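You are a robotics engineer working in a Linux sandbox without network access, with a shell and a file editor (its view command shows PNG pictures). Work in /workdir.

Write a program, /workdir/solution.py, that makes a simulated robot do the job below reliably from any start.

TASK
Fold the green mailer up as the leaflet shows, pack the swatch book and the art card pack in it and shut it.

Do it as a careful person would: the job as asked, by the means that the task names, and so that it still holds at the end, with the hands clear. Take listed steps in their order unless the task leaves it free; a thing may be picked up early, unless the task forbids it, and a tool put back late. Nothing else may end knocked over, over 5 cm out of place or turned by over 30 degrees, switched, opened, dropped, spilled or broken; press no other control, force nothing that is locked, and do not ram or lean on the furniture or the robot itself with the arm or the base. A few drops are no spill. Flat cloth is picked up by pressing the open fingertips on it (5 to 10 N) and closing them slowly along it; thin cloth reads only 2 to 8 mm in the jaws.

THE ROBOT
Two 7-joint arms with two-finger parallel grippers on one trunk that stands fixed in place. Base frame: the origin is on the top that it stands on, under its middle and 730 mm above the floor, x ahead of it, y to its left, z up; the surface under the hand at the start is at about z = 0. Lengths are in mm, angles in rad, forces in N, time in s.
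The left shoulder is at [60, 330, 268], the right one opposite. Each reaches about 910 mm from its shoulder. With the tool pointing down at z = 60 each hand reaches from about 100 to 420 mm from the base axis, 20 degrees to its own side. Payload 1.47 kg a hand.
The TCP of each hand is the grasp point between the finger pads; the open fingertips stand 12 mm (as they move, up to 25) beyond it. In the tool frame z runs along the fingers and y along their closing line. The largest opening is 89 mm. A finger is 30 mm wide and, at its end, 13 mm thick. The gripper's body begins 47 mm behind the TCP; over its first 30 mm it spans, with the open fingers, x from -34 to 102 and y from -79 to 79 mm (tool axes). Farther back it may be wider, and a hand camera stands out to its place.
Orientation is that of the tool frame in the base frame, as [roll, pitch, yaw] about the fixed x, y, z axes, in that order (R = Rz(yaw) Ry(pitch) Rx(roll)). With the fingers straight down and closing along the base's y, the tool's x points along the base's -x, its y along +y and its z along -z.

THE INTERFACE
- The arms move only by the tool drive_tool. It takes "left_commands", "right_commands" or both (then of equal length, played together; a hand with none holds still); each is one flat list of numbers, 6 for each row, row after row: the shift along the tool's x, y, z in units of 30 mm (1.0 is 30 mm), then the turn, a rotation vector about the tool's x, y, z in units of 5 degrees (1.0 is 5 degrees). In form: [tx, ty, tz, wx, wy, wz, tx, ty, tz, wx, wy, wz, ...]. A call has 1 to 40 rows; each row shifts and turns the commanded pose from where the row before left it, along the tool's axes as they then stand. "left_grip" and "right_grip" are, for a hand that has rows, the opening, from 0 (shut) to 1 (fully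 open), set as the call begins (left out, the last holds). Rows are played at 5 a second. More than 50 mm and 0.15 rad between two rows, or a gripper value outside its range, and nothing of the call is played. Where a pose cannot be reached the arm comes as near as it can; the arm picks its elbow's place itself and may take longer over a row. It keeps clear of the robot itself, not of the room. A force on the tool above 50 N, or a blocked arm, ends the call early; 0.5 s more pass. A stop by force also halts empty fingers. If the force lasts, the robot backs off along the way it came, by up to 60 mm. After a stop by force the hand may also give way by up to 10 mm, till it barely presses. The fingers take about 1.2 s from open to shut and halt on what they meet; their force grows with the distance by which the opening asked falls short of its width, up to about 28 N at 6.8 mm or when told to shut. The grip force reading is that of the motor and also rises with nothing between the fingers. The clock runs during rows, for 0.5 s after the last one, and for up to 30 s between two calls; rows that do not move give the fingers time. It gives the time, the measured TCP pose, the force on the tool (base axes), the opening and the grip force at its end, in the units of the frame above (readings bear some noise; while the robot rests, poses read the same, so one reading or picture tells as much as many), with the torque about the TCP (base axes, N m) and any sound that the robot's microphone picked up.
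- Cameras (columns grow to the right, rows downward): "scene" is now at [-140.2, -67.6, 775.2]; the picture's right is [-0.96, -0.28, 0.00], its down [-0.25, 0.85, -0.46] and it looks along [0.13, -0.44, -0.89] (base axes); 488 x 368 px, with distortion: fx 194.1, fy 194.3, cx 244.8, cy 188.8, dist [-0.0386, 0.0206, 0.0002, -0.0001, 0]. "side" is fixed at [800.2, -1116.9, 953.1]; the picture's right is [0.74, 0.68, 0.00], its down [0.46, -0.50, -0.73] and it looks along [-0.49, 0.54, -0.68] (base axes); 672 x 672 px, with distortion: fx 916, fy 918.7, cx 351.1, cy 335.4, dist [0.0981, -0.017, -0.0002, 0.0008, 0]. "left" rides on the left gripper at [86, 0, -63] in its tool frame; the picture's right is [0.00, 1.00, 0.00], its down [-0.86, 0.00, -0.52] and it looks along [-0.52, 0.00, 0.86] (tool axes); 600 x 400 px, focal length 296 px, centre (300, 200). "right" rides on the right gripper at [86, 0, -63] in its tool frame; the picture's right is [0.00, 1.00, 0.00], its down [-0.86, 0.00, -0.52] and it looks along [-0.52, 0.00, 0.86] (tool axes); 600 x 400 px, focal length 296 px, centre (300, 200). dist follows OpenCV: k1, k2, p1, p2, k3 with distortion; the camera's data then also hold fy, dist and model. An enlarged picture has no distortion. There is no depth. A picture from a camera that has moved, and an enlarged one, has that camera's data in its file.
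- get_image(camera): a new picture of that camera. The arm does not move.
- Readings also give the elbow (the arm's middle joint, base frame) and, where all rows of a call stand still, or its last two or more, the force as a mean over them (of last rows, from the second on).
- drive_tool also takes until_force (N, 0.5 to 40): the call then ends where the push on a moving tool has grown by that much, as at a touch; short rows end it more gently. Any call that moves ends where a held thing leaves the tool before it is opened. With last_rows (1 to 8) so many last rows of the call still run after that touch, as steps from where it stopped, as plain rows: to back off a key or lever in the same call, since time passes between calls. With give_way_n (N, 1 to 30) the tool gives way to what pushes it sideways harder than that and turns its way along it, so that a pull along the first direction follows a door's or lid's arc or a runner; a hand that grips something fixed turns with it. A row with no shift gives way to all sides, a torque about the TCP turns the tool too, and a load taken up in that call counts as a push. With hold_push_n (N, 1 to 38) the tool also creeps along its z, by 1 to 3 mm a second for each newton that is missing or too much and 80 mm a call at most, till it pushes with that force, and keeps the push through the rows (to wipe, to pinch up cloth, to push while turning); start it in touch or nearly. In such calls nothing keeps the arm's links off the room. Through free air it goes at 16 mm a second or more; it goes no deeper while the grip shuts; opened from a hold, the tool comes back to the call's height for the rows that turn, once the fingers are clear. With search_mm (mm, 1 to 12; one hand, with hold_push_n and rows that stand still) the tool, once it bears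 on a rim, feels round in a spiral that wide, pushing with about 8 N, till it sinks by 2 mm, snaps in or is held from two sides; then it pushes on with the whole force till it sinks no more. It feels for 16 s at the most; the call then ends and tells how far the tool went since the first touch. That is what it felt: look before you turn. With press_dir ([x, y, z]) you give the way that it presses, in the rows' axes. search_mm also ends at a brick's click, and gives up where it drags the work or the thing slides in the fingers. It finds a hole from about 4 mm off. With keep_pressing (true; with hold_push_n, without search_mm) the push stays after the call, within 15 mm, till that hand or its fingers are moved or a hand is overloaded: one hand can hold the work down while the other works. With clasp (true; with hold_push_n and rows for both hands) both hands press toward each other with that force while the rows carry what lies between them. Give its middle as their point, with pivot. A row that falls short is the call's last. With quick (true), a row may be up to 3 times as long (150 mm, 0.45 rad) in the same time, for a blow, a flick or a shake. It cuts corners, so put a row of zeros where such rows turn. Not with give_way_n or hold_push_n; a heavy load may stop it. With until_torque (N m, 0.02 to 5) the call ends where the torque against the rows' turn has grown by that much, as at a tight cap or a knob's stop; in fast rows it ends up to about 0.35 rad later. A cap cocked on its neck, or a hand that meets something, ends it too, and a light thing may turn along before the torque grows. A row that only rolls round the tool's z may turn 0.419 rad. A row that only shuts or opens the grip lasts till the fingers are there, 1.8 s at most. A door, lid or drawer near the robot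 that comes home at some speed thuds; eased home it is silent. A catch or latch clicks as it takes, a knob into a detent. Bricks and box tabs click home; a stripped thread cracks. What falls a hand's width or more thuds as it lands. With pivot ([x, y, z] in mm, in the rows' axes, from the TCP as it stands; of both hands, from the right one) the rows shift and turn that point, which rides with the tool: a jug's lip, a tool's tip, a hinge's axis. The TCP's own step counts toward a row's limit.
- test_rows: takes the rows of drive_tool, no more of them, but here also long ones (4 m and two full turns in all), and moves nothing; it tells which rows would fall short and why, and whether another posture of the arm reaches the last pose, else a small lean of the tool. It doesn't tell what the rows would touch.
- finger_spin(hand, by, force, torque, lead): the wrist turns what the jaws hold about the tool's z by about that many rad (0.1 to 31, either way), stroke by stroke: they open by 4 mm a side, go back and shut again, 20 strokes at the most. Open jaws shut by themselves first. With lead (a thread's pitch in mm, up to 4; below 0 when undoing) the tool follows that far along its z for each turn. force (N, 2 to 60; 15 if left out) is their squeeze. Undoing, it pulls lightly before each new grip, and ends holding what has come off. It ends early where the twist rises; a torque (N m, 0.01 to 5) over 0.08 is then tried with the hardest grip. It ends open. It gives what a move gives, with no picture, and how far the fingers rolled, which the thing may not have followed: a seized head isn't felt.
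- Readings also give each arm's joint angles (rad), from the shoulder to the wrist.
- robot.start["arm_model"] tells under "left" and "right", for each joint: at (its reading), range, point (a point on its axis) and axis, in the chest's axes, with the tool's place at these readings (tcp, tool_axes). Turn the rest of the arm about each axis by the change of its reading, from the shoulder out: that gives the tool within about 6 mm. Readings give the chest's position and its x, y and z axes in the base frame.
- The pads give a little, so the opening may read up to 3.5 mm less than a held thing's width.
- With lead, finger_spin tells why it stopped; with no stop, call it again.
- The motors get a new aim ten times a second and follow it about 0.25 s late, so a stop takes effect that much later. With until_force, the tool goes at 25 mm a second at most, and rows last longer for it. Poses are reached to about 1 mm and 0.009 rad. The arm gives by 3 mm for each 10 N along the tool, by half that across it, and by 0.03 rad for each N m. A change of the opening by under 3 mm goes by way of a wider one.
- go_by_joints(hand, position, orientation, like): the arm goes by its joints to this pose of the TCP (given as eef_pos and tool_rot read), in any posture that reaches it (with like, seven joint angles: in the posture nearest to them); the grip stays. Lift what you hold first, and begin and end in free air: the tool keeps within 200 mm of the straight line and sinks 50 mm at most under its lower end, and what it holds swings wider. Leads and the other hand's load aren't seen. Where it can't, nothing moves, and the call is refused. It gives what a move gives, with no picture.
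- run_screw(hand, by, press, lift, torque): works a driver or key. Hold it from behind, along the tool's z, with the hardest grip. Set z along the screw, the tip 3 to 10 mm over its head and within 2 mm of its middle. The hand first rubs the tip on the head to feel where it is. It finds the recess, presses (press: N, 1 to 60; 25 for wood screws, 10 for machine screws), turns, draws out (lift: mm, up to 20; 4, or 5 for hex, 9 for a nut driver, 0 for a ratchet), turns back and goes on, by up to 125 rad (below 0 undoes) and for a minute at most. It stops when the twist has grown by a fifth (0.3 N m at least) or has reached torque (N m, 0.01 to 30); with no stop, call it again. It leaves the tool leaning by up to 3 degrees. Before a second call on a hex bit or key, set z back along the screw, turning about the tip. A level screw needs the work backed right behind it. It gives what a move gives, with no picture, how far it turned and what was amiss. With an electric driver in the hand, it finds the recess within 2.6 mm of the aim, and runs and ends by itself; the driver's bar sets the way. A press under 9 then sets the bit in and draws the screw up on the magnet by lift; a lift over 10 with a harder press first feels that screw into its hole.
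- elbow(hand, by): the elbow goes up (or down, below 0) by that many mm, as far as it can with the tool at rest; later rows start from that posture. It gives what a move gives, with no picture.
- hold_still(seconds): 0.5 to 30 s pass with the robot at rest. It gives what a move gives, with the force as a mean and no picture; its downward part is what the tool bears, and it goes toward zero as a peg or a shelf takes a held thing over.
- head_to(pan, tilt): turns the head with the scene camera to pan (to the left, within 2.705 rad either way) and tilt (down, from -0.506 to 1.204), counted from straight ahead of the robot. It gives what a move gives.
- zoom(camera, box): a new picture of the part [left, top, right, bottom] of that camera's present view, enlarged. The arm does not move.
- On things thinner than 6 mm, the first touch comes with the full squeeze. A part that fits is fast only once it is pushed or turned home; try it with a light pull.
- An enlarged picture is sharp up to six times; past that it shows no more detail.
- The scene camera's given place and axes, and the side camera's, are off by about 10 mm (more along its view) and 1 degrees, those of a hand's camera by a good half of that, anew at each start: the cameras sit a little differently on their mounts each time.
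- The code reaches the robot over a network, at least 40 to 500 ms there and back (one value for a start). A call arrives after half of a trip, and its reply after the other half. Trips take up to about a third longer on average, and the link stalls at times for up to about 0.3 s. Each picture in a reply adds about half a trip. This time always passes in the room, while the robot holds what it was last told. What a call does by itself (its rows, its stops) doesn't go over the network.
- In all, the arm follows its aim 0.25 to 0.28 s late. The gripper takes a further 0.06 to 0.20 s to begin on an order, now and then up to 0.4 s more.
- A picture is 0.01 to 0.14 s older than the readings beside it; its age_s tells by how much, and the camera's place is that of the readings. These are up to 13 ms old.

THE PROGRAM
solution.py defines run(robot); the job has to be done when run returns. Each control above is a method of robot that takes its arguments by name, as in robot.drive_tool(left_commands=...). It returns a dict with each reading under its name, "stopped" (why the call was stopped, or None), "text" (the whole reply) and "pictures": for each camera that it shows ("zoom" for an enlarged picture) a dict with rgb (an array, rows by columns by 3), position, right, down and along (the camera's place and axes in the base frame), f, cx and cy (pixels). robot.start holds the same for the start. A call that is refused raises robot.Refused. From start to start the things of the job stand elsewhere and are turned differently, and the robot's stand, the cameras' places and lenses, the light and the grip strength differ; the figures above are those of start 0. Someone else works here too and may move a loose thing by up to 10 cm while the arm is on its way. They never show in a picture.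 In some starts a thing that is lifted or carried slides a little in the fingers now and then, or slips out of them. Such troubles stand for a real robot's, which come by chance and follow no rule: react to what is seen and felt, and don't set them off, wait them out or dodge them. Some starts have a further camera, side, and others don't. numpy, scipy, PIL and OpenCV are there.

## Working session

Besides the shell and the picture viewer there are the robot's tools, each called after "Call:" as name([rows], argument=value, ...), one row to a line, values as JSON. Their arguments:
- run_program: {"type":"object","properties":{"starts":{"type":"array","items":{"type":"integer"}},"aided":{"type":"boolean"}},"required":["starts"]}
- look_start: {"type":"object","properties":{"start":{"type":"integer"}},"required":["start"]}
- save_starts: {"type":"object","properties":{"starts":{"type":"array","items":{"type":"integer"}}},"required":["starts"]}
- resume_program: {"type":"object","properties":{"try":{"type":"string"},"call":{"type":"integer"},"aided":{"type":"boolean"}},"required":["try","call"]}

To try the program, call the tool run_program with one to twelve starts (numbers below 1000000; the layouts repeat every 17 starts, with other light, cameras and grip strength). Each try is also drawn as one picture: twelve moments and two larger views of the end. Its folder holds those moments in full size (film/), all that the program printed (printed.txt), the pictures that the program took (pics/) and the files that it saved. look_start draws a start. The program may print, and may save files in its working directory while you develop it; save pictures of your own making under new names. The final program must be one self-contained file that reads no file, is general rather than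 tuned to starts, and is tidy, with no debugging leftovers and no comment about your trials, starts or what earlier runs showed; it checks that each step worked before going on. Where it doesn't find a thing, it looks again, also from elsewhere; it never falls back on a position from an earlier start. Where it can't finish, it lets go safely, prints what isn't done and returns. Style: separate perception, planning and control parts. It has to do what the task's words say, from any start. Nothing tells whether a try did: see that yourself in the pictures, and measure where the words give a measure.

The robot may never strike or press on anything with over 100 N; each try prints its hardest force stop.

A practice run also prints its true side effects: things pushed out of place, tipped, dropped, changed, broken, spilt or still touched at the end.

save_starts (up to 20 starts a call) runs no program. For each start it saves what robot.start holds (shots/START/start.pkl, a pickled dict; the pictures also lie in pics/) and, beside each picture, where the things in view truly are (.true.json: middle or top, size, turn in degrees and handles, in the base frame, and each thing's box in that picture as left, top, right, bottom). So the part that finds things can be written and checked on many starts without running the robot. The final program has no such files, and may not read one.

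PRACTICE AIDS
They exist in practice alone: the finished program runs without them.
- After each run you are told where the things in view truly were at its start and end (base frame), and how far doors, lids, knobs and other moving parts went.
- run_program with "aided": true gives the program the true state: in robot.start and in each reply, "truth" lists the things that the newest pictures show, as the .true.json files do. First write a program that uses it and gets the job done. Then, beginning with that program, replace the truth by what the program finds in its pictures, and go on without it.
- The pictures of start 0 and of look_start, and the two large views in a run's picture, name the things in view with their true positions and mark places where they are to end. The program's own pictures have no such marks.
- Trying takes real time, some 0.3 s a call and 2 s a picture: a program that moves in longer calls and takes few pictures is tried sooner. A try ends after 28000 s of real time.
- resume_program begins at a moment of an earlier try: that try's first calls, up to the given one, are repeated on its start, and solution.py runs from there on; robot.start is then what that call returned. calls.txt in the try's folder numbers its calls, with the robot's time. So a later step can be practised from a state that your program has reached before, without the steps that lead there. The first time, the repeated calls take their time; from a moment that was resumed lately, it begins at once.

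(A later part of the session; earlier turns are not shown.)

```bash
cd /workdir && cat src/30_postures.py src/34_layout.py
```

```text
# ======================================================================================
# Planning: postures and free motion
# ======================================================================================

AMPLE = 30.0


@dataclass
class Room:
    """What one arm has to keep clear of, how far to its side there is room, and its own opening."""
    other_centres: np.ndarray
    other_radii: np.ndarray
    things: np.ndarray
    width: float
    opening: float


@dataclass
class Transfer:
    """Rows out of the present place, a move by joints to entry[0], then rows along entry."""
    margin: float
    exit: list
    joints: np.ndarray
    entry: list


def converge(arm, joints, target, steps):
    """Least joint motion toward a pose, as the arm makes it; also the mm that remain."""
    for _ in range(steps):
        axes, tcp, joint_axes, points = kinematics(arm, joints)
        spin = Rotation.from_matrix(target[:3, :3] @ axes.transpose(0, 2, 1)).as_rotvec()
        error = np.hstack([(target[:3, 3] - tcp) / 1000, spin])[..., None]
        effect = np.concatenate([np.cross(joint_axes, tcp[:, None] - points) / 1000, joint_axes], 2)
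        step = (effect @ np.linalg.solve(effect.transpose(0, 2, 1) @ effect + 1e-6 * np.eye(6), error))[..., 0]
        joints = joints + step * np.minimum(1, 0.5 / (np.abs(step).max(1, keepdims=True) + 1e-9))
    return joints, 1000 * norm(error[:, :3, 0], axis=1) + 100 * norm(error[:, 3:, 0], axis=1)


def postures(arm, target):
    """A spread of the postures in which the arm reaches a pose."""
    toward = -arm * np.radians(bearing(target[:3, 3] - 200 * target[:3, 2] - shoulder(arm)))
    seeds = [(toward - swivel, lean, swivel, 2.0, 0, 1.1, roll)
             for swivel, lean, roll in product(np.linspace(-1.5, 1.5, 9), (-0.4, 0.4), (-2.1, 0, 2.1))]
    joints, left = converge(arm, np.array(seeds), target, 16)
    joints[:, 0::2] = wrap(joints[:, 0::2], 2 * np.pi)
    usable = (left < 1) & (joints > JOINT_LOW + 0.05).all(1) & (joints < JOINT_HIGH - 0.05).all(1)
    joints = joints[usable & (joints[:, 3] < 2.9) & (joints[:, 5] > 0.05)]
    return joints[np.unique(np.round(joints / 0.2), axis=0, return_index=True)[1]]


def track(arm, joints, way):
    """The postures (poses x starts x 7) that rows along a way lead through, and their worst miss."""
    passed, miss = [], np.zeros(len(joints))
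    for target in subdivided(way, 35, 0.15):
        joints, left = converge(arm, joints, target, 2)
        passed.append(joints)
        miss = np.maximum(miss, left)
    return np.array(passed), miss


def ball_gap(centres, radii, others, other_radii):
    flat = centres.reshape(-1, 3)
    squared = (flat ** 2).sum(1)[:, None] + (others ** 2).sum(1) - 2 * flat @ others.T
    gaps = (np.sqrt(np.maximum(squared, 0)) - other_radii).min(1)
    return (gaps.reshape(centres.shape[:2]) - radii).min(1)


def capsule_gap(centres, radii, capsules):
    return np.min([(segment_distance(centres, a, b) - radius - radii).min(1) for a, b, radius in capsules], 0)


def body_margin(centres, radii, room, posts):
    """Margin to the rest of the robot, from which an arm keeps some distance by itself."""
    gap = np.minimum(ball_gap(centres, radii, room.other_centres, room.other_radii), capsule_gap(centres, radii, posts))
    return np.minimum(2 * (gap - 13), capsule_gap(centres, radii, MAST))


def stand_gap(centres, radii, room):
    """Gap to the space round the robot's own patch of table, where a leaflet or a wall may stand."""
    x, y, z = np.moveaxis(centres, -1, 0)
    before = np.minimum(0.8 * (365 + 0.73 * z - x), 590 - x)
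    behind = np.minimum(0.8 * (30 + 0.73 * z + x), 300 + x)
    return (np.min([before, behind, room.width - np.abs(y)], 0) - radii).min(1)


def arm_margin(arm, joints, room):
    """By how many mm each posture keeps the arm, without its hand, within bounds."""
    elbow = kinematics(arm, joints)[3][:, 3]
    centres, radii = arm_balls(arm, joints)
    rear_corner = np.hypot(np.maximum(centres[..., 0] + 60, 0), np.maximum(465 - np.abs(centres[..., 1]), 0)) - radii
    folded = norm(centres[:, :2, None] - centres[:, None, 18:], axis=3) - 54 - radii[18:]
    return np.min([
        2 * rear_corner.min(1), 2 * stand_gap(centres, radii, room), elbow[:, 2] - 380,
        300 * np.minimum(joints - JOINT_LOW, JOINT_HIGH - joints).min(1) - 12, 200 * joints[:, 5],
        300 * (3.06 - joints[:, 3]), 1.5 * (folded.min((1, 2)) - 44),
        body_margin(centres[:, :-2], radii[:-2], room, [column(-arm)])], 0)


def hand_margin(axes, tcp, room):
    """By how many mm the hand clears everything in passing."""
    centres, radii = hand_balls(axes, tcp, room.opening)
    return np.min([body_margin(centres, radii, room, [column(1), column(-1)]), stand_gap(centres, radii, room),
                   (centres[..., 2] - radii).min(1) - 25, ball_gap(centres, radii, room.things, 0)], 0)


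def way_margin(arm, joints, way, room):
    """The least arm margin along a way for each starting posture, and the postures at its end."""
    passed, miss = track(arm, joints, way)
    margin = arm_margin(arm, passed.reshape(-1, 7), room).reshape(passed.shape[:2]).min(0)
    return np.where(miss < 12, margin, -1000), passed[-1]


def passing_margin(way, room):
    poses = np.array(subdivided(way, 30, 0.2))
    return hand_margin(poses[:, :3, :3], poses[:, :3, 3], room).min()


def swing_margin(arm, start, ends, room):
    """The least margin of arm and hand on a move by joints from one posture to each of several.

    A start that is already tight is held against the move less and less as it goes."""
    parts = np.linspace(0, 1, 13)[:, None, None]
    joints = (start + parts * (ends - start)).reshape(-1, 7)
    axes, tcp = kinematics(arm, joints)[:2]
    first, last = tcp[0], kinematics(arm, ends)[1]
    margins = [arm_margin(arm, joints, room) + 10, hand_margin(axes, tcp, room) - 10]
    margins = np.reshape(margins, (2, len(parts), -1))
    margins += np.maximum(AMPLE - margins[:, :1], 0) * np.maximum(1 - 2 * parts[..., 0], 0)
    tcp = tcp.reshape(len(parts), -1, 3)
    astray = 170 - norm(tcp - (first + parts * (last - first)), axis=2)
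    sunk = tcp[..., 2] - np.minimum(first[2], last[:, 2]) + 45
    return np.min([*margins, astray, 2 * sunk], 0)[1:].min(0)


def drawn_out(arm, tool, radius):
    """The pose moved away from the arm's own shoulder to at least this radius."""
    out = (tool[:3, 3] - shoulder(arm)) * [1, 1, 0]
    return moved(tool, out * max(0, radius / norm(out) - 1))


def raised(tool, height):
    return moved(tool, Z * max(0, height - tool[2, 3]))


def upright(tool):
    axis = np.cross(tool[:3, 2], -Z)
    angle = np.degrees(np.arctan2(norm(axis), -tool[2, 2]))
    return pose(turn(axis / max(norm(axis), 1e-9), angle) @ tool[:3, :3], tool[:3, 3])


def lifted_off(arm, tool, height=80):
    """The way up from a press."""
    return [moved(tool, 15 * Z), drawn_out(arm, moved(tool, height * Z), 290)]


def side_ways(arm, tool, height):
    """Short ways from a pose out into free air, the plainest first."""
    over = raised(tool, height)
    wide = drawn_out(arm, over, 320)
    homeward = moved(wide, 0.6 * (np.array([330, 170 * arm, max(height, 200)]) - wide[:3, 3]))
    return [[over], [over, wide], [over, upright(wide)], [over, homeward], [over, upright(homeward)],
            [moved(over, 80 * Z)], [moved(over, 80 * Z), raised(homeward, over[2, 3] + 80)]]


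def plan_transfer(arm, joints, tool, way, room, height, barred):
    """The clearest transfer to the start of a way, in a posture that also suits the way itself.

    No move by joints ends near one of the `barred` poses."""
    wary = replace(room, other_radii=room.other_radii + 15)
    best = Transfer(-np.inf, [], joints, [])
    exits = [([], joints, np.inf)]
    for out in side_ways(arm, tool, tool[2, 3] + 40):
        margin, after = way_margin(arm, joints[None], [tool] + out, room)
        exits.append((out, after[0], min(margin[0], passing_margin(out, room)) + 10))
    for rank, entry in enumerate(side_ways(arm, way[0], height)):
        entry = entry[::-1]
        ends = postures(arm, entry[0])
        limit = passing_margin(entry, room) + 10
        if not len(ends) or limit < best.margin or any(apart(entry[0], each) < 45 for each in barred):
            continue
        own, lasts = way_margin(arm, ends, entry + way, room)
        own = np.minimum(own, min(limit, AMPLE))
        untidy = 2 * np.abs(ends[:, 2]) + 0.1 * np.maximum(290 - arm * kinematics(arm, lasts)[3][:, 3, 1], 0)
        keep = np.argsort(untidy - own)[:14]
        ends, own, untidy = ends[keep], own[keep], untidy[keep]
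        for order, (out, start, out_margin) in enumerate(exits):
            if min(own.max(), out_margin) < best.margin:
                continue
            margin = np.minimum(np.minimum(own, out_margin), swing_margin(arm, start, ends, wary))
            cost = untidy + np.abs(ends - start).max(1) + 0.5 * (rank + order)
            k = np.argmax(margin - cost)
            if margin[k] - cost[k] > best.margin:
                best = Transfer(margin[k] - cost[k], out, ends[k], entry + way[:1])
            if best.margin > own[0] - untidy[0] - 6:
                break
        if best.margin > AMPLE - 12:
            break
    return best


def looking_poses(camera, target):
    """Tool poses that hold the hand camera at a place with a target in its clear view."""
    view = unit(np.subtract(target, camera))
    level = unit(np.cross(Z, view))
    return [placed(axes_from(turn(y, 22) @ view, y), camera, HAND_CAMERA) for y in (-level, level)]


def perch(arm):
    """Where an idle hand waits: high beside the work, with its camera on it."""
    return looking_poses((420, 270 * arm, 410), (220, 0, 40))[1]


def stand_back(arm):
    """Two poses and postures by which an idle arm turns its shoulder away, for the other to reach over."""
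    joints = np.array([[0.3, 0.1, -0.2, 1.3, 0.3, 2.2, 1.1], [1.3, 0.17, -1.32, 1.3, 0.3, 2.2, 1.1]])
    axes, tcp = kinematics(arm, joints)[:2]
    return list(zip(map(pose, axes, tcp), joints))


def way_quality(arm, way, room):
    """The margin that the best posture keeps on a way."""
    starts = postures(arm, way[0])
    if not len(starts):
        return -np.inf
    poses = np.array(subdivided(way, 30, 0.2))
    centres, radii = hand_balls(poses[:, :3, :3], poses[:, :3, 3], room.opening)
    return min(way_margin(arm, starts, way, room)[0].max(), stand_gap(centres, radii, room).min() + 15,
               body_margin(centres, radii, room, [column(1), column(-1)]).min() + 5)


# ======================================================================================
# Planning: where the work is done, and how the things are picked up and put down
# ======================================================================================

MAIN_STATION = (235, 0, 90)
SWING_STATION = (280, -120, 90)
EAR_STATION = (225, 25, 52)
SIDE_STATION = (214, -28, 75)
LID_STATION = (222, -30, 55)
SHUT_STATION = (235, -75, 90)
WORK_CENTRE, WORK_RADIUS = np.array([225.0, 0, 0]), 242
DRAG_SHARE, DRAG_TURN = 0.43, 0.63e-3
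DRAG_SPOTS = (0, 45), (0, 0), (0, -55), (0, 120), (0, 190), (70, 45), (-70, 45), (110, 0), (-110, 0), (160, 0), (-160, 0)
PICK_OPENING = 72.0
LANE, LIFT, BOX_LIFT = 255.0, 30.0, 80.0


def level_gap(points, others):
    return ball_gap(points[None] * [1, 1, 0], 0, others * [1, 1, 0], 0)[0]


def items_gap(frame, other):
    return level_gap(apply(frame, ITEM_POINTS), apply(other, ITEM_POINTS))


def blank_station(frame):
    """Where the flat blank is to lie for its front wall to be raised; it may stay a little askew."""
    return flat_pose(218, 0, 90 + np.clip(wrap(bearing(frame[:3, 0]) - 90), -10, 10))


def misplacement(frame):
    goal = blank_station(frame)
    askew = abs(wrap(bearing(frame[:3, 0]) - bearing(goal[:3, 0])))
    return np.hypot(norm((frame - goal)[:3, 3]), 2.5 * askew) + 1.8 * askew


def is_at_station(blank):
    return norm(blank.centre - blank_station(blank.frame)[:3, 3]) < 9 and abs(blank.yaw - 90) < 22


def dragged(frame, start, stroke):
    """The poses that the blank passes as a fingertip is drawn over it: it follows by a share and turns."""
    frames = [frame]
    for done in (0.25, 0.75):
        middle = apply(frames[-1], BLANK_MIDDLE)
        spin = DRAG_TURN * np.cross(start + done * stroke - middle, stroke / 2)[2]
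        frames.append(moved(turn_about(middle, Z, spin) @ frames[-1], DRAG_SHARE * stroke / 2))
    return frames


def is_on_blank(frame, point):
    x, y, _ = apply(inv(frame), point)
    return any(abs(x) < wide and low < y < high for wide, low, high in ((200, -36, 36), (115, -88, 90), (60, -92, 250)))


def useful_drags(frame):
    """Start, stroke and poses of the drags that bring the blank nearer to its station, the best first."""
    direct = (blank_station(frame) - frame)[:3, 3] / DRAG_SHARE
    lengths = {min(norm(direct), longest) for longest in (100, 160, 230)} | {50, 100, 160}
    drags = []
    for spot, length, angle in product(DRAG_SPOTS, lengths, range(0, 360, 20)):
        stroke = length * heading(bearing(direct) + angle)
        start = apply(frame, (*spot, CARD)) - (1 - DRAG_SHARE) * stroke / 2
        frames = dragged(frame, start, stroke)
        gain = misplacement(frame) - misplacement(frames[-1])
        if gain > 0.5 and all(is_on_blank(at, start + k / 2 * stroke) for k, at in enumerate(frames)):
            drags.append((gain, start, stroke, frames))
    return [drag[1:] for drag in sorted(drags, key=lambda drag: -drag[0])]


def drag_options(frame, things):
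    """Arm, way and the blank's next pose for drags on which the blank keeps clear of things and stands.

    A fingertip that is pushed away from its shoulder digs in, so it is only drawn toward it or round it."""
    def clearance(at):
        points = apply(at, BLANK_POINTS)
        return min(level_gap(points, things) - 15, 398 - points[:, 0].max(), 70 + points[:, 0].min())

    needed = min(0, clearance(frame) - 1)
    for start, stroke, frames in useful_drags(frame):
        line = np.linspace(start, start + stroke, 5) * [1, 1, 0]
        if line[:, 0].max() > 345 or norm(line, axis=1).min() < 110 or min(map(clearance, frames[1:])) < needed:
            continue
        for arm in sorted(ARM_NAME, key=lambda arm: -arm * line[2, 1]):
            reach = norm(line - shoulder(arm) * [1, 1, 0], axis=1)
            away = bearing(line[2] - shoulder(arm))
            is_drawn = np.diff(reach).max() < 0.2 * norm(stroke) / 4
            for camera in (0, 60, -60) if is_drawn and 205 < reach.min() and reach.max() < 680 else ():
                first, last = (pressing(point, away + camera, away, np.interp(reach.min(), (230, 290), (15, 0)))
                               for point in (start, start + stroke))
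                yield arm, [moved(first, 70 * Z), first, last] + lifted_off(arm, last), frames[-1]


def plan_parking(blank, items):
    """The side to start the folding on, and in order the things that have to be moved, each with its spot."""
    seen = np.vstack([blank.points()] + [apply(frame, ITEM_POINTS) for frame in items.values()])
    spots = [flat_pose(LANE, side * y, 0) for side in ARM_NAME
             for y in np.arange(290, np.clip((side * seen[:, 1]).max() - 25, 366, 480), 15)]
    goal, plans = blank_station(blank.frame), []
    low_hands = [station(*SIDE_STATION, side) @ mirrored(whole_way(flap_lift()[0])[-1], side) for side in ARM_NAME]
    for side in ARM_NAME:
        route = [blank.frame, goal] + [station(*place, side) for place in (SWING_STATION, SIDE_STATION)]
        swept = np.vstack([apply(frame, BLANK_POINTS) for frame in subdivided(route, 25, 0.1)])

        def is_clear(frame, lies_there=False):
            points = apply(frame, ITEM_POINTS)
            needed = min(20, level_gap(points, blank.points()) - 3) if lies_there else 20
            return (level_gap(points, swept) > needed and level_gap(points, WORK_CENTRE[None]) > WORK_RADIUS + 20
                    and all(block_distance(apply(inv(tool), points), hand_blocks(0)).min() > 7 for tool in low_hands))

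        free = [spot for spot in spots if is_clear(spot)]
        choices = {name: [frame] + free if is_clear(frame, True) else free for name, frame in items.items()}
        for first, second in (ITEMS, ITEMS[::-1]):
            for one, other in product(choices[first], choices[second]):
                moves = [(name, spot) for name, spot in ((first, one), (second, other)) if spot is not items[name]]
                if not moves or min(items_gap(one, other), items_gap(one, items[second])) > 21:
                    cost = sum(1000 + norm(spot[:3, 3] - items[name][:3, 3]) + 2 * abs(spot[1, 3]) for name, spot in moves)
                    plans.append((cost + side * blank.centre[1], side, moves))
    if not plans:
        raise Trouble("there is no room to put the things aside")
    return min(plans, key=lambda plan: plan[0])[1:]


@dataclass
class Grasp:
    """An arm, the end of the thing that its camera is on, and its lean toward the camera and across."""
    arm: int
    end: float
    lean: float
    across: float

    def holding(self, across=0):
        """The tool's pose in the frame of the thing, which lines up with the pads once it is lifted."""
        axes = turn(X, across) @ hand_axes(0, 0, self.lean)
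        return placed(axes, (0, 0, 9), (0, 0, tip_length(ITEM_SIZE[1])))

    def pick(self, frame):
        return frame @ flat_pose(0, 0, self.end) @ self.holding(self.across)


def low_approach(arm, tool):
    """The way down to a pose on the table; near the shoulder the arm only reaches it from low outside."""
    outside = drawn_out(arm, tool, 262)
    return [moved(outside, 110 * Z), moved(outside, 38 * Z), moved(tool, LIFT * Z), tool]


def carrying_way(pick, put, into_box):
    """From one place on the table to another: low, and along the lane that runs before the robot."""
    first, last = pick[:3, 3] + LIFT * Z, put[:3, 3] + (BOX_LIFT if into_box else LIFT) * Z
    toward = np.sign(last[1] - first[1])
    corners = [first] + ([np.array([LANE, first[1], first[2]])] if first[0] < LANE - 40 else [])
    if into_box and abs(last[1] - first[1]) > 260:
        corners += [np.array([LANE, last[1] - toward * away, height]) for away, height in ((230, first[2]), (130, last[2]))]
    elif into_box:
        corners = [first] + [np.array([*corner[:2], last[2]]) for corner in corners]
    corners.append(last)
    travelled = np.cumsum([0] + [norm(b - a) for a, b in zip(corners, corners[1:])])
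    spin = difference(pick, put)[1] / max(travelled[-1], 1e-6)
    return [pose(pick[:3, :3] @ Rotation.from_rotvec(spin * done).as_matrix(), corner)
            for done, corner in zip(travelled, corners)]


def way_off(arm, put, in_box):
    return [moved(put, 14 * Z), moved(put, 100 * Z)] if in_box else low_approach(arm, put)[2::-1]


def place_in_box(frame, side):
    return frame @ pose(turn(Z, -90), (34 * side, 3.5, CARD))


def grasps(leans):
    options = [Grasp(*option) for option in product(ARM_NAME, (0, 180), leans, (0, 10, -10))]
    return sorted(options, key=lambda grasp: abs(grasp.lean - leans[0]) + 2 * abs(grasp.across))


def plan_carrying(frame, goals, into_box, others, quality_of, spoilt):
    """The grasp on a thing and the goal for it that leave the arm most room; spoilt grasps come last."""
    best = (-np.inf, None, None)
    for rank, grasp in enumerate(grasps((8, 0, 16) if into_box else (0, 12, -12, 22))):
        arm, pick = grasp.arm, grasp.pick(frame)
        if best[0] > AMPLE - 12 - 0.4 * rank:
            break
        if min(block_distance(apply(inv(tool), others), hand_blocks(PICK_OPENING)).min()
               for tool in low_approach(arm, pick)) < 2:
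            continue
        for goal in goals:
            put = goal @ grasp.holding()
            way = low_approach(arm, pick) + carrying_way(pick, put, into_box) + [put] + way_off(arm, put, into_box)
            handicap = 0.2 * rank + 15 * (grasp in spoilt)
            quality = quality_of(arm, way, best[0] + handicap) - handicap
            if quality > best[0]:
                best = (quality, grasp, goal)
    if best[0] < -25:
        raise Trouble("neither hand can carry it")
    return best[1:]
```

```bash
cd /workdir && cat src/32_ways.py
```

```text
# ======================================================================================
# Planning: the ways of the hands on the mailer
# ======================================================================================
# Ways are laid out in the mailer's frame with the left hand at work and the right one
# holding, and are mirrored for the other side. Card springs back to a little over half
# of the angle that it was bent to, so each crease is bent far past the angle it is to keep.

FINGERTIP = np.array([0, 0, TIP])
CAMERA_EDGE, FAR_EDGE = FINGERTIP + 16 * X, FINGERTIP - 16 * X
FRONT_CREASE, BACK_CREASE = np.array([0, -HALF_DEPTH, 0]), np.array([0, HALF_DEPTH, 0])
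WALL = -FRONT_EDGE - HALF_DEPTH


@dataclass
class Stroke:
    """One move: its way, the mm of each row, the opening set at its start and rows of rest at its end."""
    way: list
    step: float = 30
    opening: float = None
    rest: int = 0


def hand_axes(camera, toward=0, by=0):
    """Fingers down, with the camera toward one heading and the wrist leaning toward another."""
    return turn(heading(toward + 90), by) @ axes_from(-Z, heading(camera - 90))


def rising(direction, angle):
    return direction * np.cos(np.radians(angle)) + Z * np.sin(np.radians(angle))


def backed(tool, distance):
    return moved(tool, -distance * tool[:3, 2])


def mirrored(tool, side):
    return np.diag([side, 1, 1, 1]) @ tool @ np.diag([1, side, 1, 1])


def laid_out(strokes, frame, side):
    return [replace(stroke, way=[frame @ mirrored(tool, side) for tool in stroke.way]) for stroke in strokes]


def whole_way(strokes):
    return [tool for stroke in strokes for tool in stroke.way]


def station(x, y, yaw, side):
    return flat_pose(x, side * y, 90 + side * (yaw - 90))


def pressing(point, camera, toward=0, by=0):
    return placed(hand_axes(camera, toward, by), point, FINGERTIP)


BASE_PRESS = pressing((-27, 34, CARD), 190, 180, 14)
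BACK_PRESS = pressing((62, 88, CARD), 90, 90, 12)
FLAP_PRESS = pressing((-192, -14, CARD), 180, -90, 19)
RIM_PRESS = pressing((84, 0, 66), -90, -90, 10)
LID_PRESS = pressing((0, -38, 68), 0)


def wall_grip(along, height, lean):
    """A grip on the front wall from its edge, in the frame of the flat blank."""
    return placed(axes_from(turn(Z, -lean) @ Y, Z), FRONT_CREASE + (along, -height, CARD / 2), FINGERTIP)


SWING_GRIP, HOLDING_GRIP = wall_grip(-55, 22, 5), wall_grip(-48, 24, 7)


def held(frame, angle, grip):
    """The pose of the hand that holds the front wall at this angle."""
    return frame @ panel_frame("front", {"front": angle}) @ grip


def over_wall(tool, frame):
    """The way from a grip on the front wall up into free air."""
    return [backed(tool, 48), moved(backed(tool, 85), -30 * frame[:3, 1])]


def at_front_edge(gap, height=0):
    return placed(hand_axes(90), (22, FRONT_EDGE - gap, height), CAMERA_EDGE)


def front_lift():
    """Rubs the flat front wall up by its edge, gets under it and pushes it over."""
    def pushing(offset, aside=0):
        return placed(hand_axes(90, 0, 12 * aside), FRONT_CREASE + offset + (44 + 18 * aside) * X, CAMERA_EDGE)

    rub = [placed(hand_axes(90), FRONT_CREASE + 22 * X + 50 * rising(-Y, a) + (3 * a / 38 - 3) * Z, CAMERA_EDGE)
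           for a in (0, 9, 18, 28, 38)]
    under = [pushing(np.array([0, -out, up])) for out, up in
             ((68, 25), (66, 2), (54, 2), (52, 12), (49, 20), (44, 28), (37, 34))]
    arc = [pushing(38 * rising(-Y, a) + 1.5 * rising(-Y, a - 90) + 1.5 * Z, 1) for a in np.linspace(90, 150, 6)]
    clear = moved(arc[0], -25 * Y)
    return [Stroke(rub[:1]), Stroke(rub[1:], 12), Stroke([moved(rub[-1], -18 * Y)] + under[:2]),
            Stroke(under[2:] + [pushing(np.array([0, -20, 38]), 0.5)] + arc, 12),
            Stroke(arc[::-1] + [clear, moved(clear, 70 * Z)], 20)]


def front_push(angle):
    """Pushes a front wall that stands at this angle over again."""
    def pushing(offset):
        return pressing(FRONT_CREASE + offset + (22, -16, 0), 50)

    edge = WALL * rising(-Y, angle)
    outside = pushing(edge - 9 * Y - 14 * Z)
    arc = [pushing(42 * rising(-Y, a) + 1.5 * rising(-Y, a - 90) + 1.5 * Z) for a in (90, 110, 125, 135, 150)]
    return [Stroke([moved(outside, 60 * Z), outside], opening=0), Stroke(arc, 10),
            Stroke(arc[::-1] + [pushing(np.array([0, -24, 48])), pushing(np.array([0, -28, 110]))], 20)]


def base_swing(grip):
    """For the holding hand: swings the base up about the pinned back wall, half way back, and down."""
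    def swung(angle, wall):
        return held(inv(panel_frame("back", {"back": angle})), wall - angle, grip)

    up = [swung(a, 90 - a / 8) for a in range(0, 81, 10)]
    down = [swung(a, 90) for a in (30, 15, 0)] + [swung(0, a) for a in (104, 85)]
    return [Stroke(up, 15), Stroke(up[7:4:-1] + [swung(42, 85)], 20), Stroke(down, 20)]


def off_back_wall():
    return [Stroke([moved(BACK_PRESS, shift) for shift in ((0, 0, 25), (60, 0, 50), (170, -110, 150))])]


def back_push(folds):
    """Gets behind the tuck flap, stands the lid up and pushes the back wall over.

    Gives the strokes up to the hard part, the single poses of that part, and the way out."""
    def pushing(radius, angle, drop=0, lean=0):
        aside = np.interp(angle, (35, 55, 110, 138), (-10, 20, 20, 0))
        point = BACK_CREASE + (aside, 0, 1.5 - drop) + radius * rising(Y, angle) + 2 * rising(Y, angle - 90)
        return placed(hand_axes(90, 90, lean), point, FAR_EDGE)

    edge = apply(panel_frame("tuck", folds), (0, TUCK_EDGE, 0)) - BACK_CREASE
    first = min(np.degrees(np.arctan2(edge[2], edge[1])) - 2, 78)
    behind = moved(pushing(222, first, 35), 12 * Y)
    upright_lid = [pushing(220, a, 35) for a in np.linspace(first, 85, 6)]
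    slide_down = [pushing(170, 100, 0, 10), pushing(120, 110, 0, 12), pushing(70, 112, 0, 12), pushing(55, 112, 0, 12)]
    hard = [pushing(55, a, drop) for a, drop in ((152, 6), (155, 7), (157, 8), (159, 9))]
    ease = [pushing(55, a, 0, lean) for a, lean in ((140, 0), (125, 8), (110, 14), (95, 20))] + [pushing(60, 70, 0, 25)]
    over = [pushing(120, 66, 0, 25), pushing(200, 70, 0, 15), pushing(260, 72), moved(pushing(260, 72), -150 * Y)]
    return ([Stroke([moved(behind, 80 * Z), behind], opening=0), Stroke(upright_lid + slide_down, 15),
             Stroke([pushing(55, 125, 0, 5), pushing(55, 138), pushing(55, 148, 4)], 8)],
            [Stroke(hard, 4)], [Stroke(ease, 12), Stroke(over, 20)])


def against_ear(wall, wall_angle, angle, axes, radius, height):
    """Shut fingers against the outer face of a wall's left ear."""
    name = sided(f"{wall} ear", 1)
    frame = panel_frame(name, {wall: wall_angle, name: angle})
    outward, card = -frame[:3, 2], apply(frame, PANELS[name].samples(5))
    spot = apply(frame, (EAR_CREASE + radius, np.sign(PANELS[wall].hinge[1]) * (HALF_DEPTH + height), 0))
    tool = placed(axes, spot + 45 * outward, FINGERTIP)
    for _ in range(6):
        tool = moved(tool, -outward * (block_distance(apply(inv(tool), card), hand_blocks(0)).min() - CARD / 2))
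    return tool


def back_ear_push():
    way = []
    for angle in np.linspace(-42, 172, 15):
        camera, toward, by, radius, height = (np.interp(angle, (0, 80, 130), values) for values in (
            (0, -35, -52), (-8, -45, -57), (34, 33, 34), (46, 35, 31), (20, 30, 36)))
        way.append(against_ear("back", 84, angle, hand_axes(camera, toward, by), radius, height))
    return [Stroke([moved(way[0], (35, 0, 70)), moved(way[0], (20, 0, 15)), way[0]], opening=0),
            Stroke(way[1:-3], 12), Stroke(way[-3:], 8), Stroke(way[:6:-1] + [moved(way[7], (45, 0, 50))], 20)]


def front_ear_push(wall_angle):
    way = []
    for angle in np.linspace(-15, 172, 13):
        toward, by, radius = (np.interp(angle, (0, 90, 170), values)
                              for values in ((-90, -60, -20), (8, 10, 10), (33, 33, 28)))
        way.append(against_ear("front", wall_angle, angle, hand_axes(0, toward, by), radius, 24))
    return [Stroke([moved(way[0], (10, 0, 70)), way[0]], opening=0),
            Stroke(way[1:-3], 12), Stroke(way[-3:], 8), Stroke(way[:5:-1] + [moved(way[6], (25, 0, 70))], 20)]


def astride(x, z, opening):
    """Fingers astride the left wall, with the inner fingertip at (x, z)."""
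    return placed(hand_axes(-90, -90, 12), (x + opening / 2, -4, z), (0, 0, tip_length(opening)))


def under_flap(angle, out=0):
    """Shut fingers under the end of the left side flap."""
    axes = turn(X, np.interp(angle, (20, 70), (0, 12))) @ hand_axes(-90, 0, np.interp(angle, (15, 45), (28, 0)))
    return placed(axes, np.array([HALF_LENGTH + out, -4, 1.5]) + 127 * rising(X, angle), (0, 13, TIP - 26))


def flap_lift():
    """Waits beside the flat side flap; gets under it; stands it up and lets it spring back."""
    beside, after = under_flap(15, 28), under_flap(30, 15)
    return ([Stroke([moved(beside, 70 * Z), beside], opening=0)], [Stroke([under_flap(16)], 12)],
            [Stroke([under_flap(a) for a in np.linspace(22, 92, 8)], 12),
             Stroke([under_flap(70), under_flap(50), after, moved(after, 80 * Z)], 20)])


def back_nudge():
    """Pushes the lid's wing forward. Only with the back wall upright does its ear fit under the side's rim."""
    behind, ahead = (pressing((117, y, 122), -30, -60, 16) for y in (120, 60))
    return [Stroke([moved(behind, (45, -60, 30)), moved(behind, 45 * X), behind], opening=0), Stroke([ahead], 8),
            Stroke([moved(ahead, 30 * Y)], 4), Stroke([moved(ahead, (45, 30, 0)), moved(ahead, (70, -20, 30))])]


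def side_roll(folds):
    """Takes the left side from these folds to upright, and rolls its end in over the ears."""
    def by_outer_finger(x, z, lean, opening):
        return placed(turn(Y, lean) @ astride(0, 0, 0)[:3, :3], (x, -4, z), (0, opening / 2, tip_length(opening)))

    outer = folds[sided("outer", 1)]
    if outer > 75:
        up = [Stroke([astride(56, 90, 42)], opening=42, rest=3)]
    elif folds[sided("inner", 1)] > 40:
        up = [Stroke([by_outer_finger(160, 110, 36, 86), by_outer_finger(152, 44, 36, 86)], opening=86),
              Stroke([by_outer_finger(90, 44, 36, 86)], 8), Stroke([by_outer_finger(90, 48, 26, 54)], 6, 54, 3)]
    else:
        first = under_flap(max(outer - 20, 16), 12)
        up = [Stroke([moved(first, 70 * Z), first], opening=0),
              Stroke([under_flap(a) for a in np.linspace(max(outer - 10, 22), 90, 6)], 12),
              Stroke([astride(115, 104, 0)]), Stroke([astride(104, 104, 60)], opening=60, rest=3),
              Stroke([astride(72, 104, 60), astride(53, 89, 60), astride(44, 67, 60)], 10)]
    curl = [Stroke([astride(x, z, gap)], 6, opening, rest) for x, z, gap, opening, rest in (
        (46, 44, 56, 56, 3), (56, 28, 42, 42, 3), (68, 20, 27, 27, 3), (75, 18, 17, 14, 4),
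        (79, 18, 11, 7, 4), (80, 18, 10, 0, 4), (78, 18, 13, 13, 4), (70, 20, 30, 30, 3))]
    return up + curl[outer > 75:] + [Stroke([backed(astride(70, 20, 30), 70)])]


def tipped(frame, side, far_side_flat):
    """The mailer tipped so that a finger fits under the edge of one side flap."""
    heel = 133 if far_side_flat else 92
    return frame @ turn_about(-side * heel * X, -side * Y, np.degrees(43 / (heel + FLAP_EDGE)))


def tuck_roll(folds):
    """Takes the tuck flap by its side and rolls it over."""
    def gripping(angle, lid):
        grip = placed(axes_from(-X, Z), (52, TUCK_CREASE + 33, CARD / 2), FINGERTIP)
        return panel_frame("tuck", {"back": folds["back"], "lid": lid, "tuck": angle}) @ grip

    way = [gripping(a, np.interp(a, (folds["tuck"], 100), (folds["lid"], -15)))
           for a in np.linspace(folds["tuck"], 125, 7)]
    ease = [gripping(100, -10), gripping(69, -10)]
    return [Stroke([moved(way[0], (70, 0, 15))], opening=54, rest=2), Stroke(way[:1]),
            Stroke(way[:1], opening=0, rest=6), Stroke(way[1:], 12), Stroke(ease),
            Stroke(ease[-1:], opening=27, rest=4), Stroke([moved(ease[-1], 90 * X)])]


def wing_fold(folds, pinch):
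    """Pushes the lid's wing round from the side; then pinches it toward the lid, to this opening."""
    def beside(before, inward, opening):
        axes = axes_from(-heading(18), -Z)
        point = (WING_CREASE - inward, LID_CREASE + 55, CARD / 2 + before)
        return panel_frame("lid", folds) @ placed(axes, point, (0, 0, tip_length(opening)))

    push = [beside(before, inward, 0) for before, inward in (
        (-32, -75), (-32, -28), (-14, -28), (6, -28), (20, -26), (30, -14), (34, 0), (32, 14), (28, 22))]
    out = [beside(before, inward, 0) for before, inward in ((34, 0), (34, -25), (30, -48))]
    squeeze = [Stroke([beside(before, inward, opening)], 6, opening, 2) for before, inward, opening in (
        (9, 0, 44), (10, 24, 40), (7, 30, 26), (pinch / 2 - 4, 32, pinch))]
    return [Stroke([moved(push[0], 40 * Z), push[0]], opening=0), Stroke(push[1:], 10), Stroke(out),
            Stroke([beside(9, -42, 44)], opening=44, rest=4), *squeeze,
            Stroke([beside(9, 30, 44), beside(9, -50, 44)], 10, 44)]


def lid_shutting(folds):
    """Takes lid and tuck flap between the fingers, swings them down, lets the flap in and pushes the lid home."""
    def from_above(lid, before, depth, opening):
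        point = (0, TUCK_CREASE - depth, CARD / 2 + before)
        frame = panel_frame("lid", {"back": np.interp(lid, (0, 20), (88, 90)), "lid": lid})
        return frame @ placed(axes_from(-Y, -Z), point, (0, 0, tip_length(opening)))

    def on_lid(lid, depth, across, opening):
        axes = axes_from(np.cross(across, X), across)
        point = apply(panel_frame("lid", {"back": 90, "lid": lid}), (0, TUCK_CREASE - depth, 0))
        return placed(axes, point, (0, opening / 2, tip_length(opening)))

    def spanning(lid, tuck, depth, down):
        now = {"back": 90, "lid": lid, "tuck": tuck}
        span = (apply(panel_frame("lid", now), (0, TUCK_CREASE - depth, 0))
                - apply(panel_frame("tuck", now), (0, TUCK_CREASE + down, 0)))
        return on_lid(lid, depth, unit(span), norm(span)), norm(span)

    now = folds["back"] + folds["lid"] - 88
    take = [Stroke([from_above(now * share, before, depth, opening)], 6, opening, 2)
            for share, before, depth, opening in ((1, 9, 0, 44), (0.5, 11, 18, 40), (0, 13, 27, 30))]
    swing = [from_above(10, 13, 28, 30)] + [spanning(lid, 135, 37, 37)[0] for lid in np.linspace(24, 68, 5)]
    spread = [spanning(68, 120, 35, 34), spanning(68, 104, 32, 30),
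              (on_lid(69, 27, rising(Y, 12), 56), 56), (on_lid(70, 25, Y, 66), 66)]
    home = [on_lid(lid, 22, rising(Y, -4), 66) for lid in (78, 84, 90, 94)]
    return [Stroke([from_above(now, 9, -45, 44)], opening=44, rest=4), *take, Stroke(swing, 8),
            *(Stroke([tool], 6, opening) for tool, opening in spread), Stroke(home, 6),
            Stroke([moved(home[-1], 14 * Z)], 3), Stroke([moved(home[-1], 80 * Z)])]
```

```bash
cd /workdir && cat src/40_body.py src/42_sight.py src/44_hands.py
```

```text
# ======================================================================================
# Control: the robot's body
# ======================================================================================

HEAD_TILT = 1.1


class Body:
    """The robot's controls in terms of poses, and its cameras in terms of views."""

    def __init__(self, robot):
        self.robot, self.reading = robot, robot.start
        self.aim = {arm: self.tool(arm) for arm in ARM_NAME}
        self.mounts = {camera: np.zeros(6) for camera in ("scene", *ARM_NAME.values())}
        self.last_look, self.head_pan = {}, None
        self.clicks = 0

    def call(self, control, **arguments):
        try:
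            reply = getattr(self.robot, control)(**arguments)
        except self.robot.Refused as refusal:
            raise Trouble(f"{control} was refused: {refusal}") from None
        if "left_eef_pos" in reply:
            self.reading = reply
        self.clicks += sum(line.count("click") for line in reply["text"].splitlines() if line.startswith("heard"))
        return reply

    def read(self, arm, name):
        return np.array(self.reading[f"{ARM_NAME[arm]}_{name}"], float)

    def tool(self, arm):
        return pose(Rotation.from_euler("xyz", self.read(arm, "tool_rot")).as_matrix(), self.read(arm, "eef_pos"))

    def joints(self, arm):
        return self.read(arm, "joint angles")

    def force(self, arm):
        return self.read(arm, "ft_force")

    def opening(self, arm):
        return float(np.clip(self.read(arm, "width"), 0, FULL_OPENING))

    def rows(self, poses):
        steps = [difference(a, b) for a, b in zip(poses, poses[1:])]
        return [float(n) for a, (shift, spin) in zip(poses, steps)
                for n in (*(shift @ a[:3, :3] / 30), *(np.degrees(spin) / 5))]

    def move(self, arm, way, step=30, opening=None, rest=0, loaded=False, **options):
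        """Drives along a way, then rests for some rows. Tells whether a touch that was asked for ended it.

        A pose out of reach is passed over. A load that leaves the fingers ends the move if `loaded`."""
        way = [way] if isinstance(way, np.ndarray) else list(way)
        name = ARM_NAME[arm]
        if opening is not None:
            options[f"{name}_grip"] = float(np.clip(opening / FULL_OPENING, 0, 1))
        ahead = subdivided([self.aim[arm]] + way, step, 0.12)[1:] + way[-1:] * rest
        for _ in range(6 + len(ahead) // 40):
            part, ahead = ahead[:40], ahead[40:]
            reply = self.call("drive_tool", **{f"{name}_commands": self.rows([self.aim[arm]] + part)}, **options)
            stopped = reply["stopped"] or ""
            if stopped or "short" in reply["text"]:
                done = self.resume_from_stop(arm, part, bool(stopped))
                if "as was asked" in stopped:
                    return True
                if stopped and (loaded or "left the tool" not in stopped):
                    raise Trouble(stopped)
                ahead = part[done + (not stopped):] + ahead
                if ahead:
                    ahead[:1] = subdivided([self.aim[arm], ahead[0]], step, 0.12)[1:]
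                elif apart(self.aim[arm], way[-1]) > 10:
                    raise Trouble(f"the {name} hand fell short")
            else:
                self.aim[arm] = part[-1]
            if not ahead:
                return False
        raise Trouble(f"the {name} hand was stopped again and again")

    def resume_from_stop(self, arm, part, both):
        """After a stop the commanded pose is the measured one. Tells which row had been reached."""
        for each in ARM_NAME if both else [arm]:
            self.aim[each] = self.tool(each)
        return int(np.argmin([apart(self.aim[arm], row) for row in part]))

    def shift(self, arm, by, **options):
        return self.move(arm, moved(self.aim[arm], by), **options)

    def touch(self, arm, by, force):
        return self.shift(arm, by, step=3, until_force=force)

    def grip(self, arm, opening):
        rest = 2 + int(abs(self.opening(arm) - opening) / 14)
        self.move(arm, self.aim[arm], opening=opening, rest=rest)

    def swing(self, arm, target, joints):
        """Goes to a pose by the joints. Tells whether the arm found a way."""
        try:
            reply = self.call("go_by_joints", hand=ARM_NAME[arm], position=target[:3, 3].tolist(), like=joints.tolist(),
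                              orientation=Rotation.from_matrix(target[:3, :3]).as_euler("xyz").tolist())
        except Trouble:
            return False
        self.aim[arm] = self.tool(arm) if reply["stopped"] else target
        if reply["stopped"]:
            raise Trouble(reply["stopped"])
        return True

    def balls(self, arm):
        return all_balls(arm, self.joints(arm), self.opening(arm))

    def view(self, camera, picture):
        centres, radii, blocks = [], [], []
        for arm in ARM_NAME:
            arm_centres, arm_radii = arm_balls(arm, self.joints(arm)[None])
            shown = len(arm_radii) - 6 * (camera == ARM_NAME[arm])
            centres += list(arm_centres[0, :shown])
            radii += list(arm_radii[:shown])
            blocks += [apply(self.tool(arm), block_corners(block + np.tile([-2, 2], 3)))
                       for block in hand_blocks(self.opening(arm))]
        for a, b, radius in MAST + [column(1), column(-1)]:
            line = np.linspace(a, b, int(1.5 * norm(b - a) / radius) + 2)
            centres += list(line)
            radii += [radius] * len(line)
        return View(camera, picture, self.mounts, (centres, radii), blocks)

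    def carrier(self, camera):
        """The pose of what a camera rides on, the head aside."""
        return next((self.tool(arm) for arm, name in ARM_NAME.items() if name == camera), np.eye(4))

    def look(self, camera):
        view = self.view(camera, self.call("get_image", camera=camera)["pictures"][camera])
        self.last_look[camera] = view, self.carrier(camera)
        return view

    def turn_head(self, pan):
        if pan != self.head_pan:
            self.call("head_to", pan=pan, tilt=HEAD_TILT)
            self.head_pan = pan
            self.last_look.pop("scene", None)

    def zoom(self, camera, point, radius):
        """An enlarged picture of the space round a point."""
        if camera not in self.last_look:
            self.look(camera)
        whole, carrier = self.last_look[camera]
        point = apply(carrier @ inv(self.carrier(camera)), point)
        size = np.array(whole.shape[::-1])
        half = np.minimum(size / size[1] * whole.focal * radius / max(whole.local(point)[2], 1), size / 2)
        middle = np.clip(whole.project(point), half, size - half)
        box = [int(n) for n in (*(middle - half), *(middle + half))]
        return self.view(camera, self.call("zoom", camera=camera, box=box)["pictures"]["zoom"])


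# ======================================================================================
# Control: looking
# ======================================================================================

NOWHERE = np.array([[-9e3, 0, 0]])


class Sight:
    """Takes the pictures and keeps what is known of the mailer and the things."""

    def __init__(self, body):
        self.body = body
        self.mailer, self.items, self.packed = None, {}, {}
        self.changed = set()

    def item_points(self, but=None):
        return np.vstack([NOWHERE] + [apply(frame, ITEM_POINTS) for name, frame in self.items.items() if name != but])

    def obstacles(self, but=None):
        """Points on all that lies on the table."""
        return np.vstack([self.item_points(but), self.mailer.points() if self.mailer else NOWHERE])

    def expect(self, folds, frame=None):
        self.mailer = Mailer(self.mailer.frame if frame is None else frame, {**self.mailer.folds, **folds})
        self.changed |= set(folds)

    def mailer_views(self):
        """Enlarged pictures of the mailer from the head and from the hands that wait above it."""
        body, points = self.body, self.mailer.points()
        middle = (points.min(0) + points.max(0)) / 2
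        radius = norm(points - middle, axis=1).max()
        body.turn_head(0.0 if abs(middle[1]) < 230 else 0.9 * np.sign(middle[1]))
        cameras = [name for arm, name in ARM_NAME.items() if body.tool(arm)[2, 3] > 300]
        return [body.zoom(camera, middle, 0.9 * radius + 25) for camera in ["scene"] + cameras]


# ======================================================================================
# Control: the hands
# ======================================================================================

class Hands:
    """Takes the hands to their work and back, and presses and holds with them."""

    def __init__(self, body, obstacles):
        self.body, self.obstacles = body, obstacles
        self.holder, self.grip, self.place, self.wall = None, None, None, None

    def room(self, arm, way):
        """There is room to the side where the arm stands already or where its work lies."""
        centres, radii = self.body.balls(arm)
        farthest = max(abs(tool[1, 3]) for tool in way)
        width = max(465, (np.abs(centres[:, 1]) + radii).max() + 15, farthest + 150 if farthest > 370 else 0)
        other = self.body.balls(-arm)
        if self.is_crossing(arm, way):
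            other = all_balls(-arm, stand_back(-arm)[-1][1], self.body.opening(-arm))
        return Room(*other, self.obstacles(), width, self.body.opening(arm))

    def is_crossing(self, arm, way):
        """Whether the other arm is perched and will have to stand back for this way."""
        return min(arm * tool[1, 3] for tool in way) < -90 and self.is_at(-arm, perch(-arm))

    def transfer(self, arm, way, barred=()):
        height = max(130, way[0][2, 3] + 15) if len(way) > 1 else 0
        return plan_transfer(arm, self.body.joints(arm), self.body.aim[arm], way, self.room(arm, way), height, barred)

    def quality(self, arm, way, to_beat):
        """The margin on a way and, unless that is too small already, on getting there."""
        margin = min(way_quality(arm, way, self.room(arm, way)), AMPLE)
        return min(margin, self.transfer(arm, way).margin + 12) if margin > max(to_beat, -30) else margin

    def best_way(self, options):
        """Of options that begin with arm and way, the first that leaves enough room, or else the roomiest."""
        best = (-np.inf, None)
        for rank, option in enumerate(options):
            quality = self.quality(*option[:2], best[0] + 3)
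            if quality > best[0] + 3:
                best = (quality, option)
            if best[0] > AMPLE - 12 - 0.1 * rank:
                break
        if best[0] < -10:
            raise Trouble("neither hand has room")
        return best[1]

    def enter(self, arm, way, opening=None):
        """Goes to the first pose of a way, in a posture that suits the whole of it."""
        body, barred = self.body, []
        if self.is_at(arm, stand_back(arm)[-1][0]):
            body.swing(arm, *stand_back(arm)[0])
        for _ in range(5):
            if self.is_crossing(arm, way) or barred and self.is_at(-arm, perch(-arm)):
                for stage in stand_back(-arm):
                    body.swing(-arm, *stage)
            transfer = self.transfer(arm, way, barred)
            if transfer.margin < 0 and len(way) > 1 and not self.is_at(arm, perch(arm)):
                self.perch(arm)
            elif transfer.margin < -28:
                break
            elif self.make_transfer(arm, transfer, opening):
                return
            else:
                barred.append(transfer.entry[0])
        raise Trouble(f"the {ARM_NAME[arm]} arm has no clear way")

    def make_transfer(self, arm, transfer, opening):
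        """Tells whether the arm found its way."""
        if transfer.exit:
            self.body.move(arm, transfer.exit)
        if not self.body.swing(arm, transfer.entry[0], transfer.joints):
            return False
        if opening is not None or apart(transfer.entry[0], transfer.entry[-1]) > 1:
            self.body.move(arm, transfer.entry[1:], opening=opening)
        return True

    def is_at(self, arm, tool):
        return apart(self.body.aim[arm], tool) < 10

    def perch(self, arm):
        if not self.is_at(arm, perch(arm)):
            self.enter(arm, [perch(arm)])

    def play(self, arm, strokes):
        for stroke in strokes:
            self.body.move(arm, stroke.way, stroke.step, stroke.opening, stroke.rest)

    def work(self, arm, strokes):
        self.enter(arm, whole_way(strokes), strokes[0].opening)
        self.play(arm, strokes)

    def land(self, arm, tool, force=3, depth=10):
        """Lowers shut fingers onto what should be at a pose. Tells whether they met something."""
        self.body.move(arm, moved(tool, 12 * Z), opening=0, rest=2 + int(self.body.opening(arm) / 14))
        return self.body.touch(arm, -(12 + depth) * Z, force)

    def press(self, arm, tool, force):
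        """Presses down at a pose without pulling sideways."""
        body = self.body
        if not self.land(arm, tool, 5):
            raise Trouble("there was nothing to press on")
        inward = unit((shoulder(arm) - tool[:3, 3]) * [1, 1, 0])
        body.shift(arm, force * (0.08 * inward - 0.16 * Z), step=4)
        for _ in range(8):
            felt = body.force(arm)
            if felt[2] > 0.85 * force:
                return
            body.shift(arm, [*(0.25 * felt[:2]), -np.clip(0.16 * (force - felt[2]), 1, 2.2)], step=4)
        raise Trouble("what was to be pressed gave way")

    def bear_down(self, arm, force, rounds):
        """Goes down in short steps till the push has reached a force."""
        for _ in range(rounds):
            missing = force - self.body.force(arm)[2]
            if missing < 1:
                return
            self.body.shift(arm, -np.clip(missing / 3.5, 1.5, 4) * Z, step=2)

    def lift_off(self, arm, height=80):
        self.body.move(arm, lifted_off(arm, self.body.tool(arm), height), 20)

    def withdraw(self, arm):
        """Lets go of what the fingers may pinch and backs out along them."""
        body = self.body
        if arm == self.holder:
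            self.holder = None
        if body.opening(arm) > 1.5:
            body.grip(arm, max(44, body.opening(arm) + 10))
        tool = body.tool(arm)
        with suppress(Trouble):
            body.move(arm, [raised(backed(tool, 30), tool[2, 3]), drawn_out(arm, raised(backed(tool, 75), 100), 270)], 12)

    def take_wall(self, arm, mailer, grip, stations):
        """Grips the front wall, in a posture from which the arm can carry the mailer to these places."""
        grip, wall = mirrored(grip, -arm), np.clip(mailer.folds["front"] + 9, 75, 88)
        tool = held(mailer.frame, wall, grip)
        way = over_wall(tool, mailer.frame)[::-1] + [tool]
        self.enter(arm, way + stations, 50)
        self.body.move(arm, way, opening=50)
        self.holder, self.grip, self.place, self.wall = arm, grip, mailer.frame, wall
        self.body.grip(arm, 0)
        self.check_hold()

    def check_hold(self):
        if not CARD / 2 < self.body.opening(self.holder) < 3 * CARD:
            raise Trouble("the front wall is not between the fingers")

    def learn_hold(self, frame):
        """Takes over where the held mailer is seen to be, as it may have slid in the fingers."""
        self.check_hold()
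        self.place, self.grip = frame, inv(held(frame, self.wall, np.eye(4))) @ self.body.aim[self.holder]

    def carry(self, frame, wall=88):
        self.body.move(self.holder, held(frame, wall, self.grip), 15)
        self.place, self.wall = frame, wall
        self.check_hold()

    def leave_wall(self):
        arm, self.holder = self.holder, None
        self.body.grip(arm, 44)
        self.body.move(arm, over_wall(self.body.aim[arm], self.place))
```

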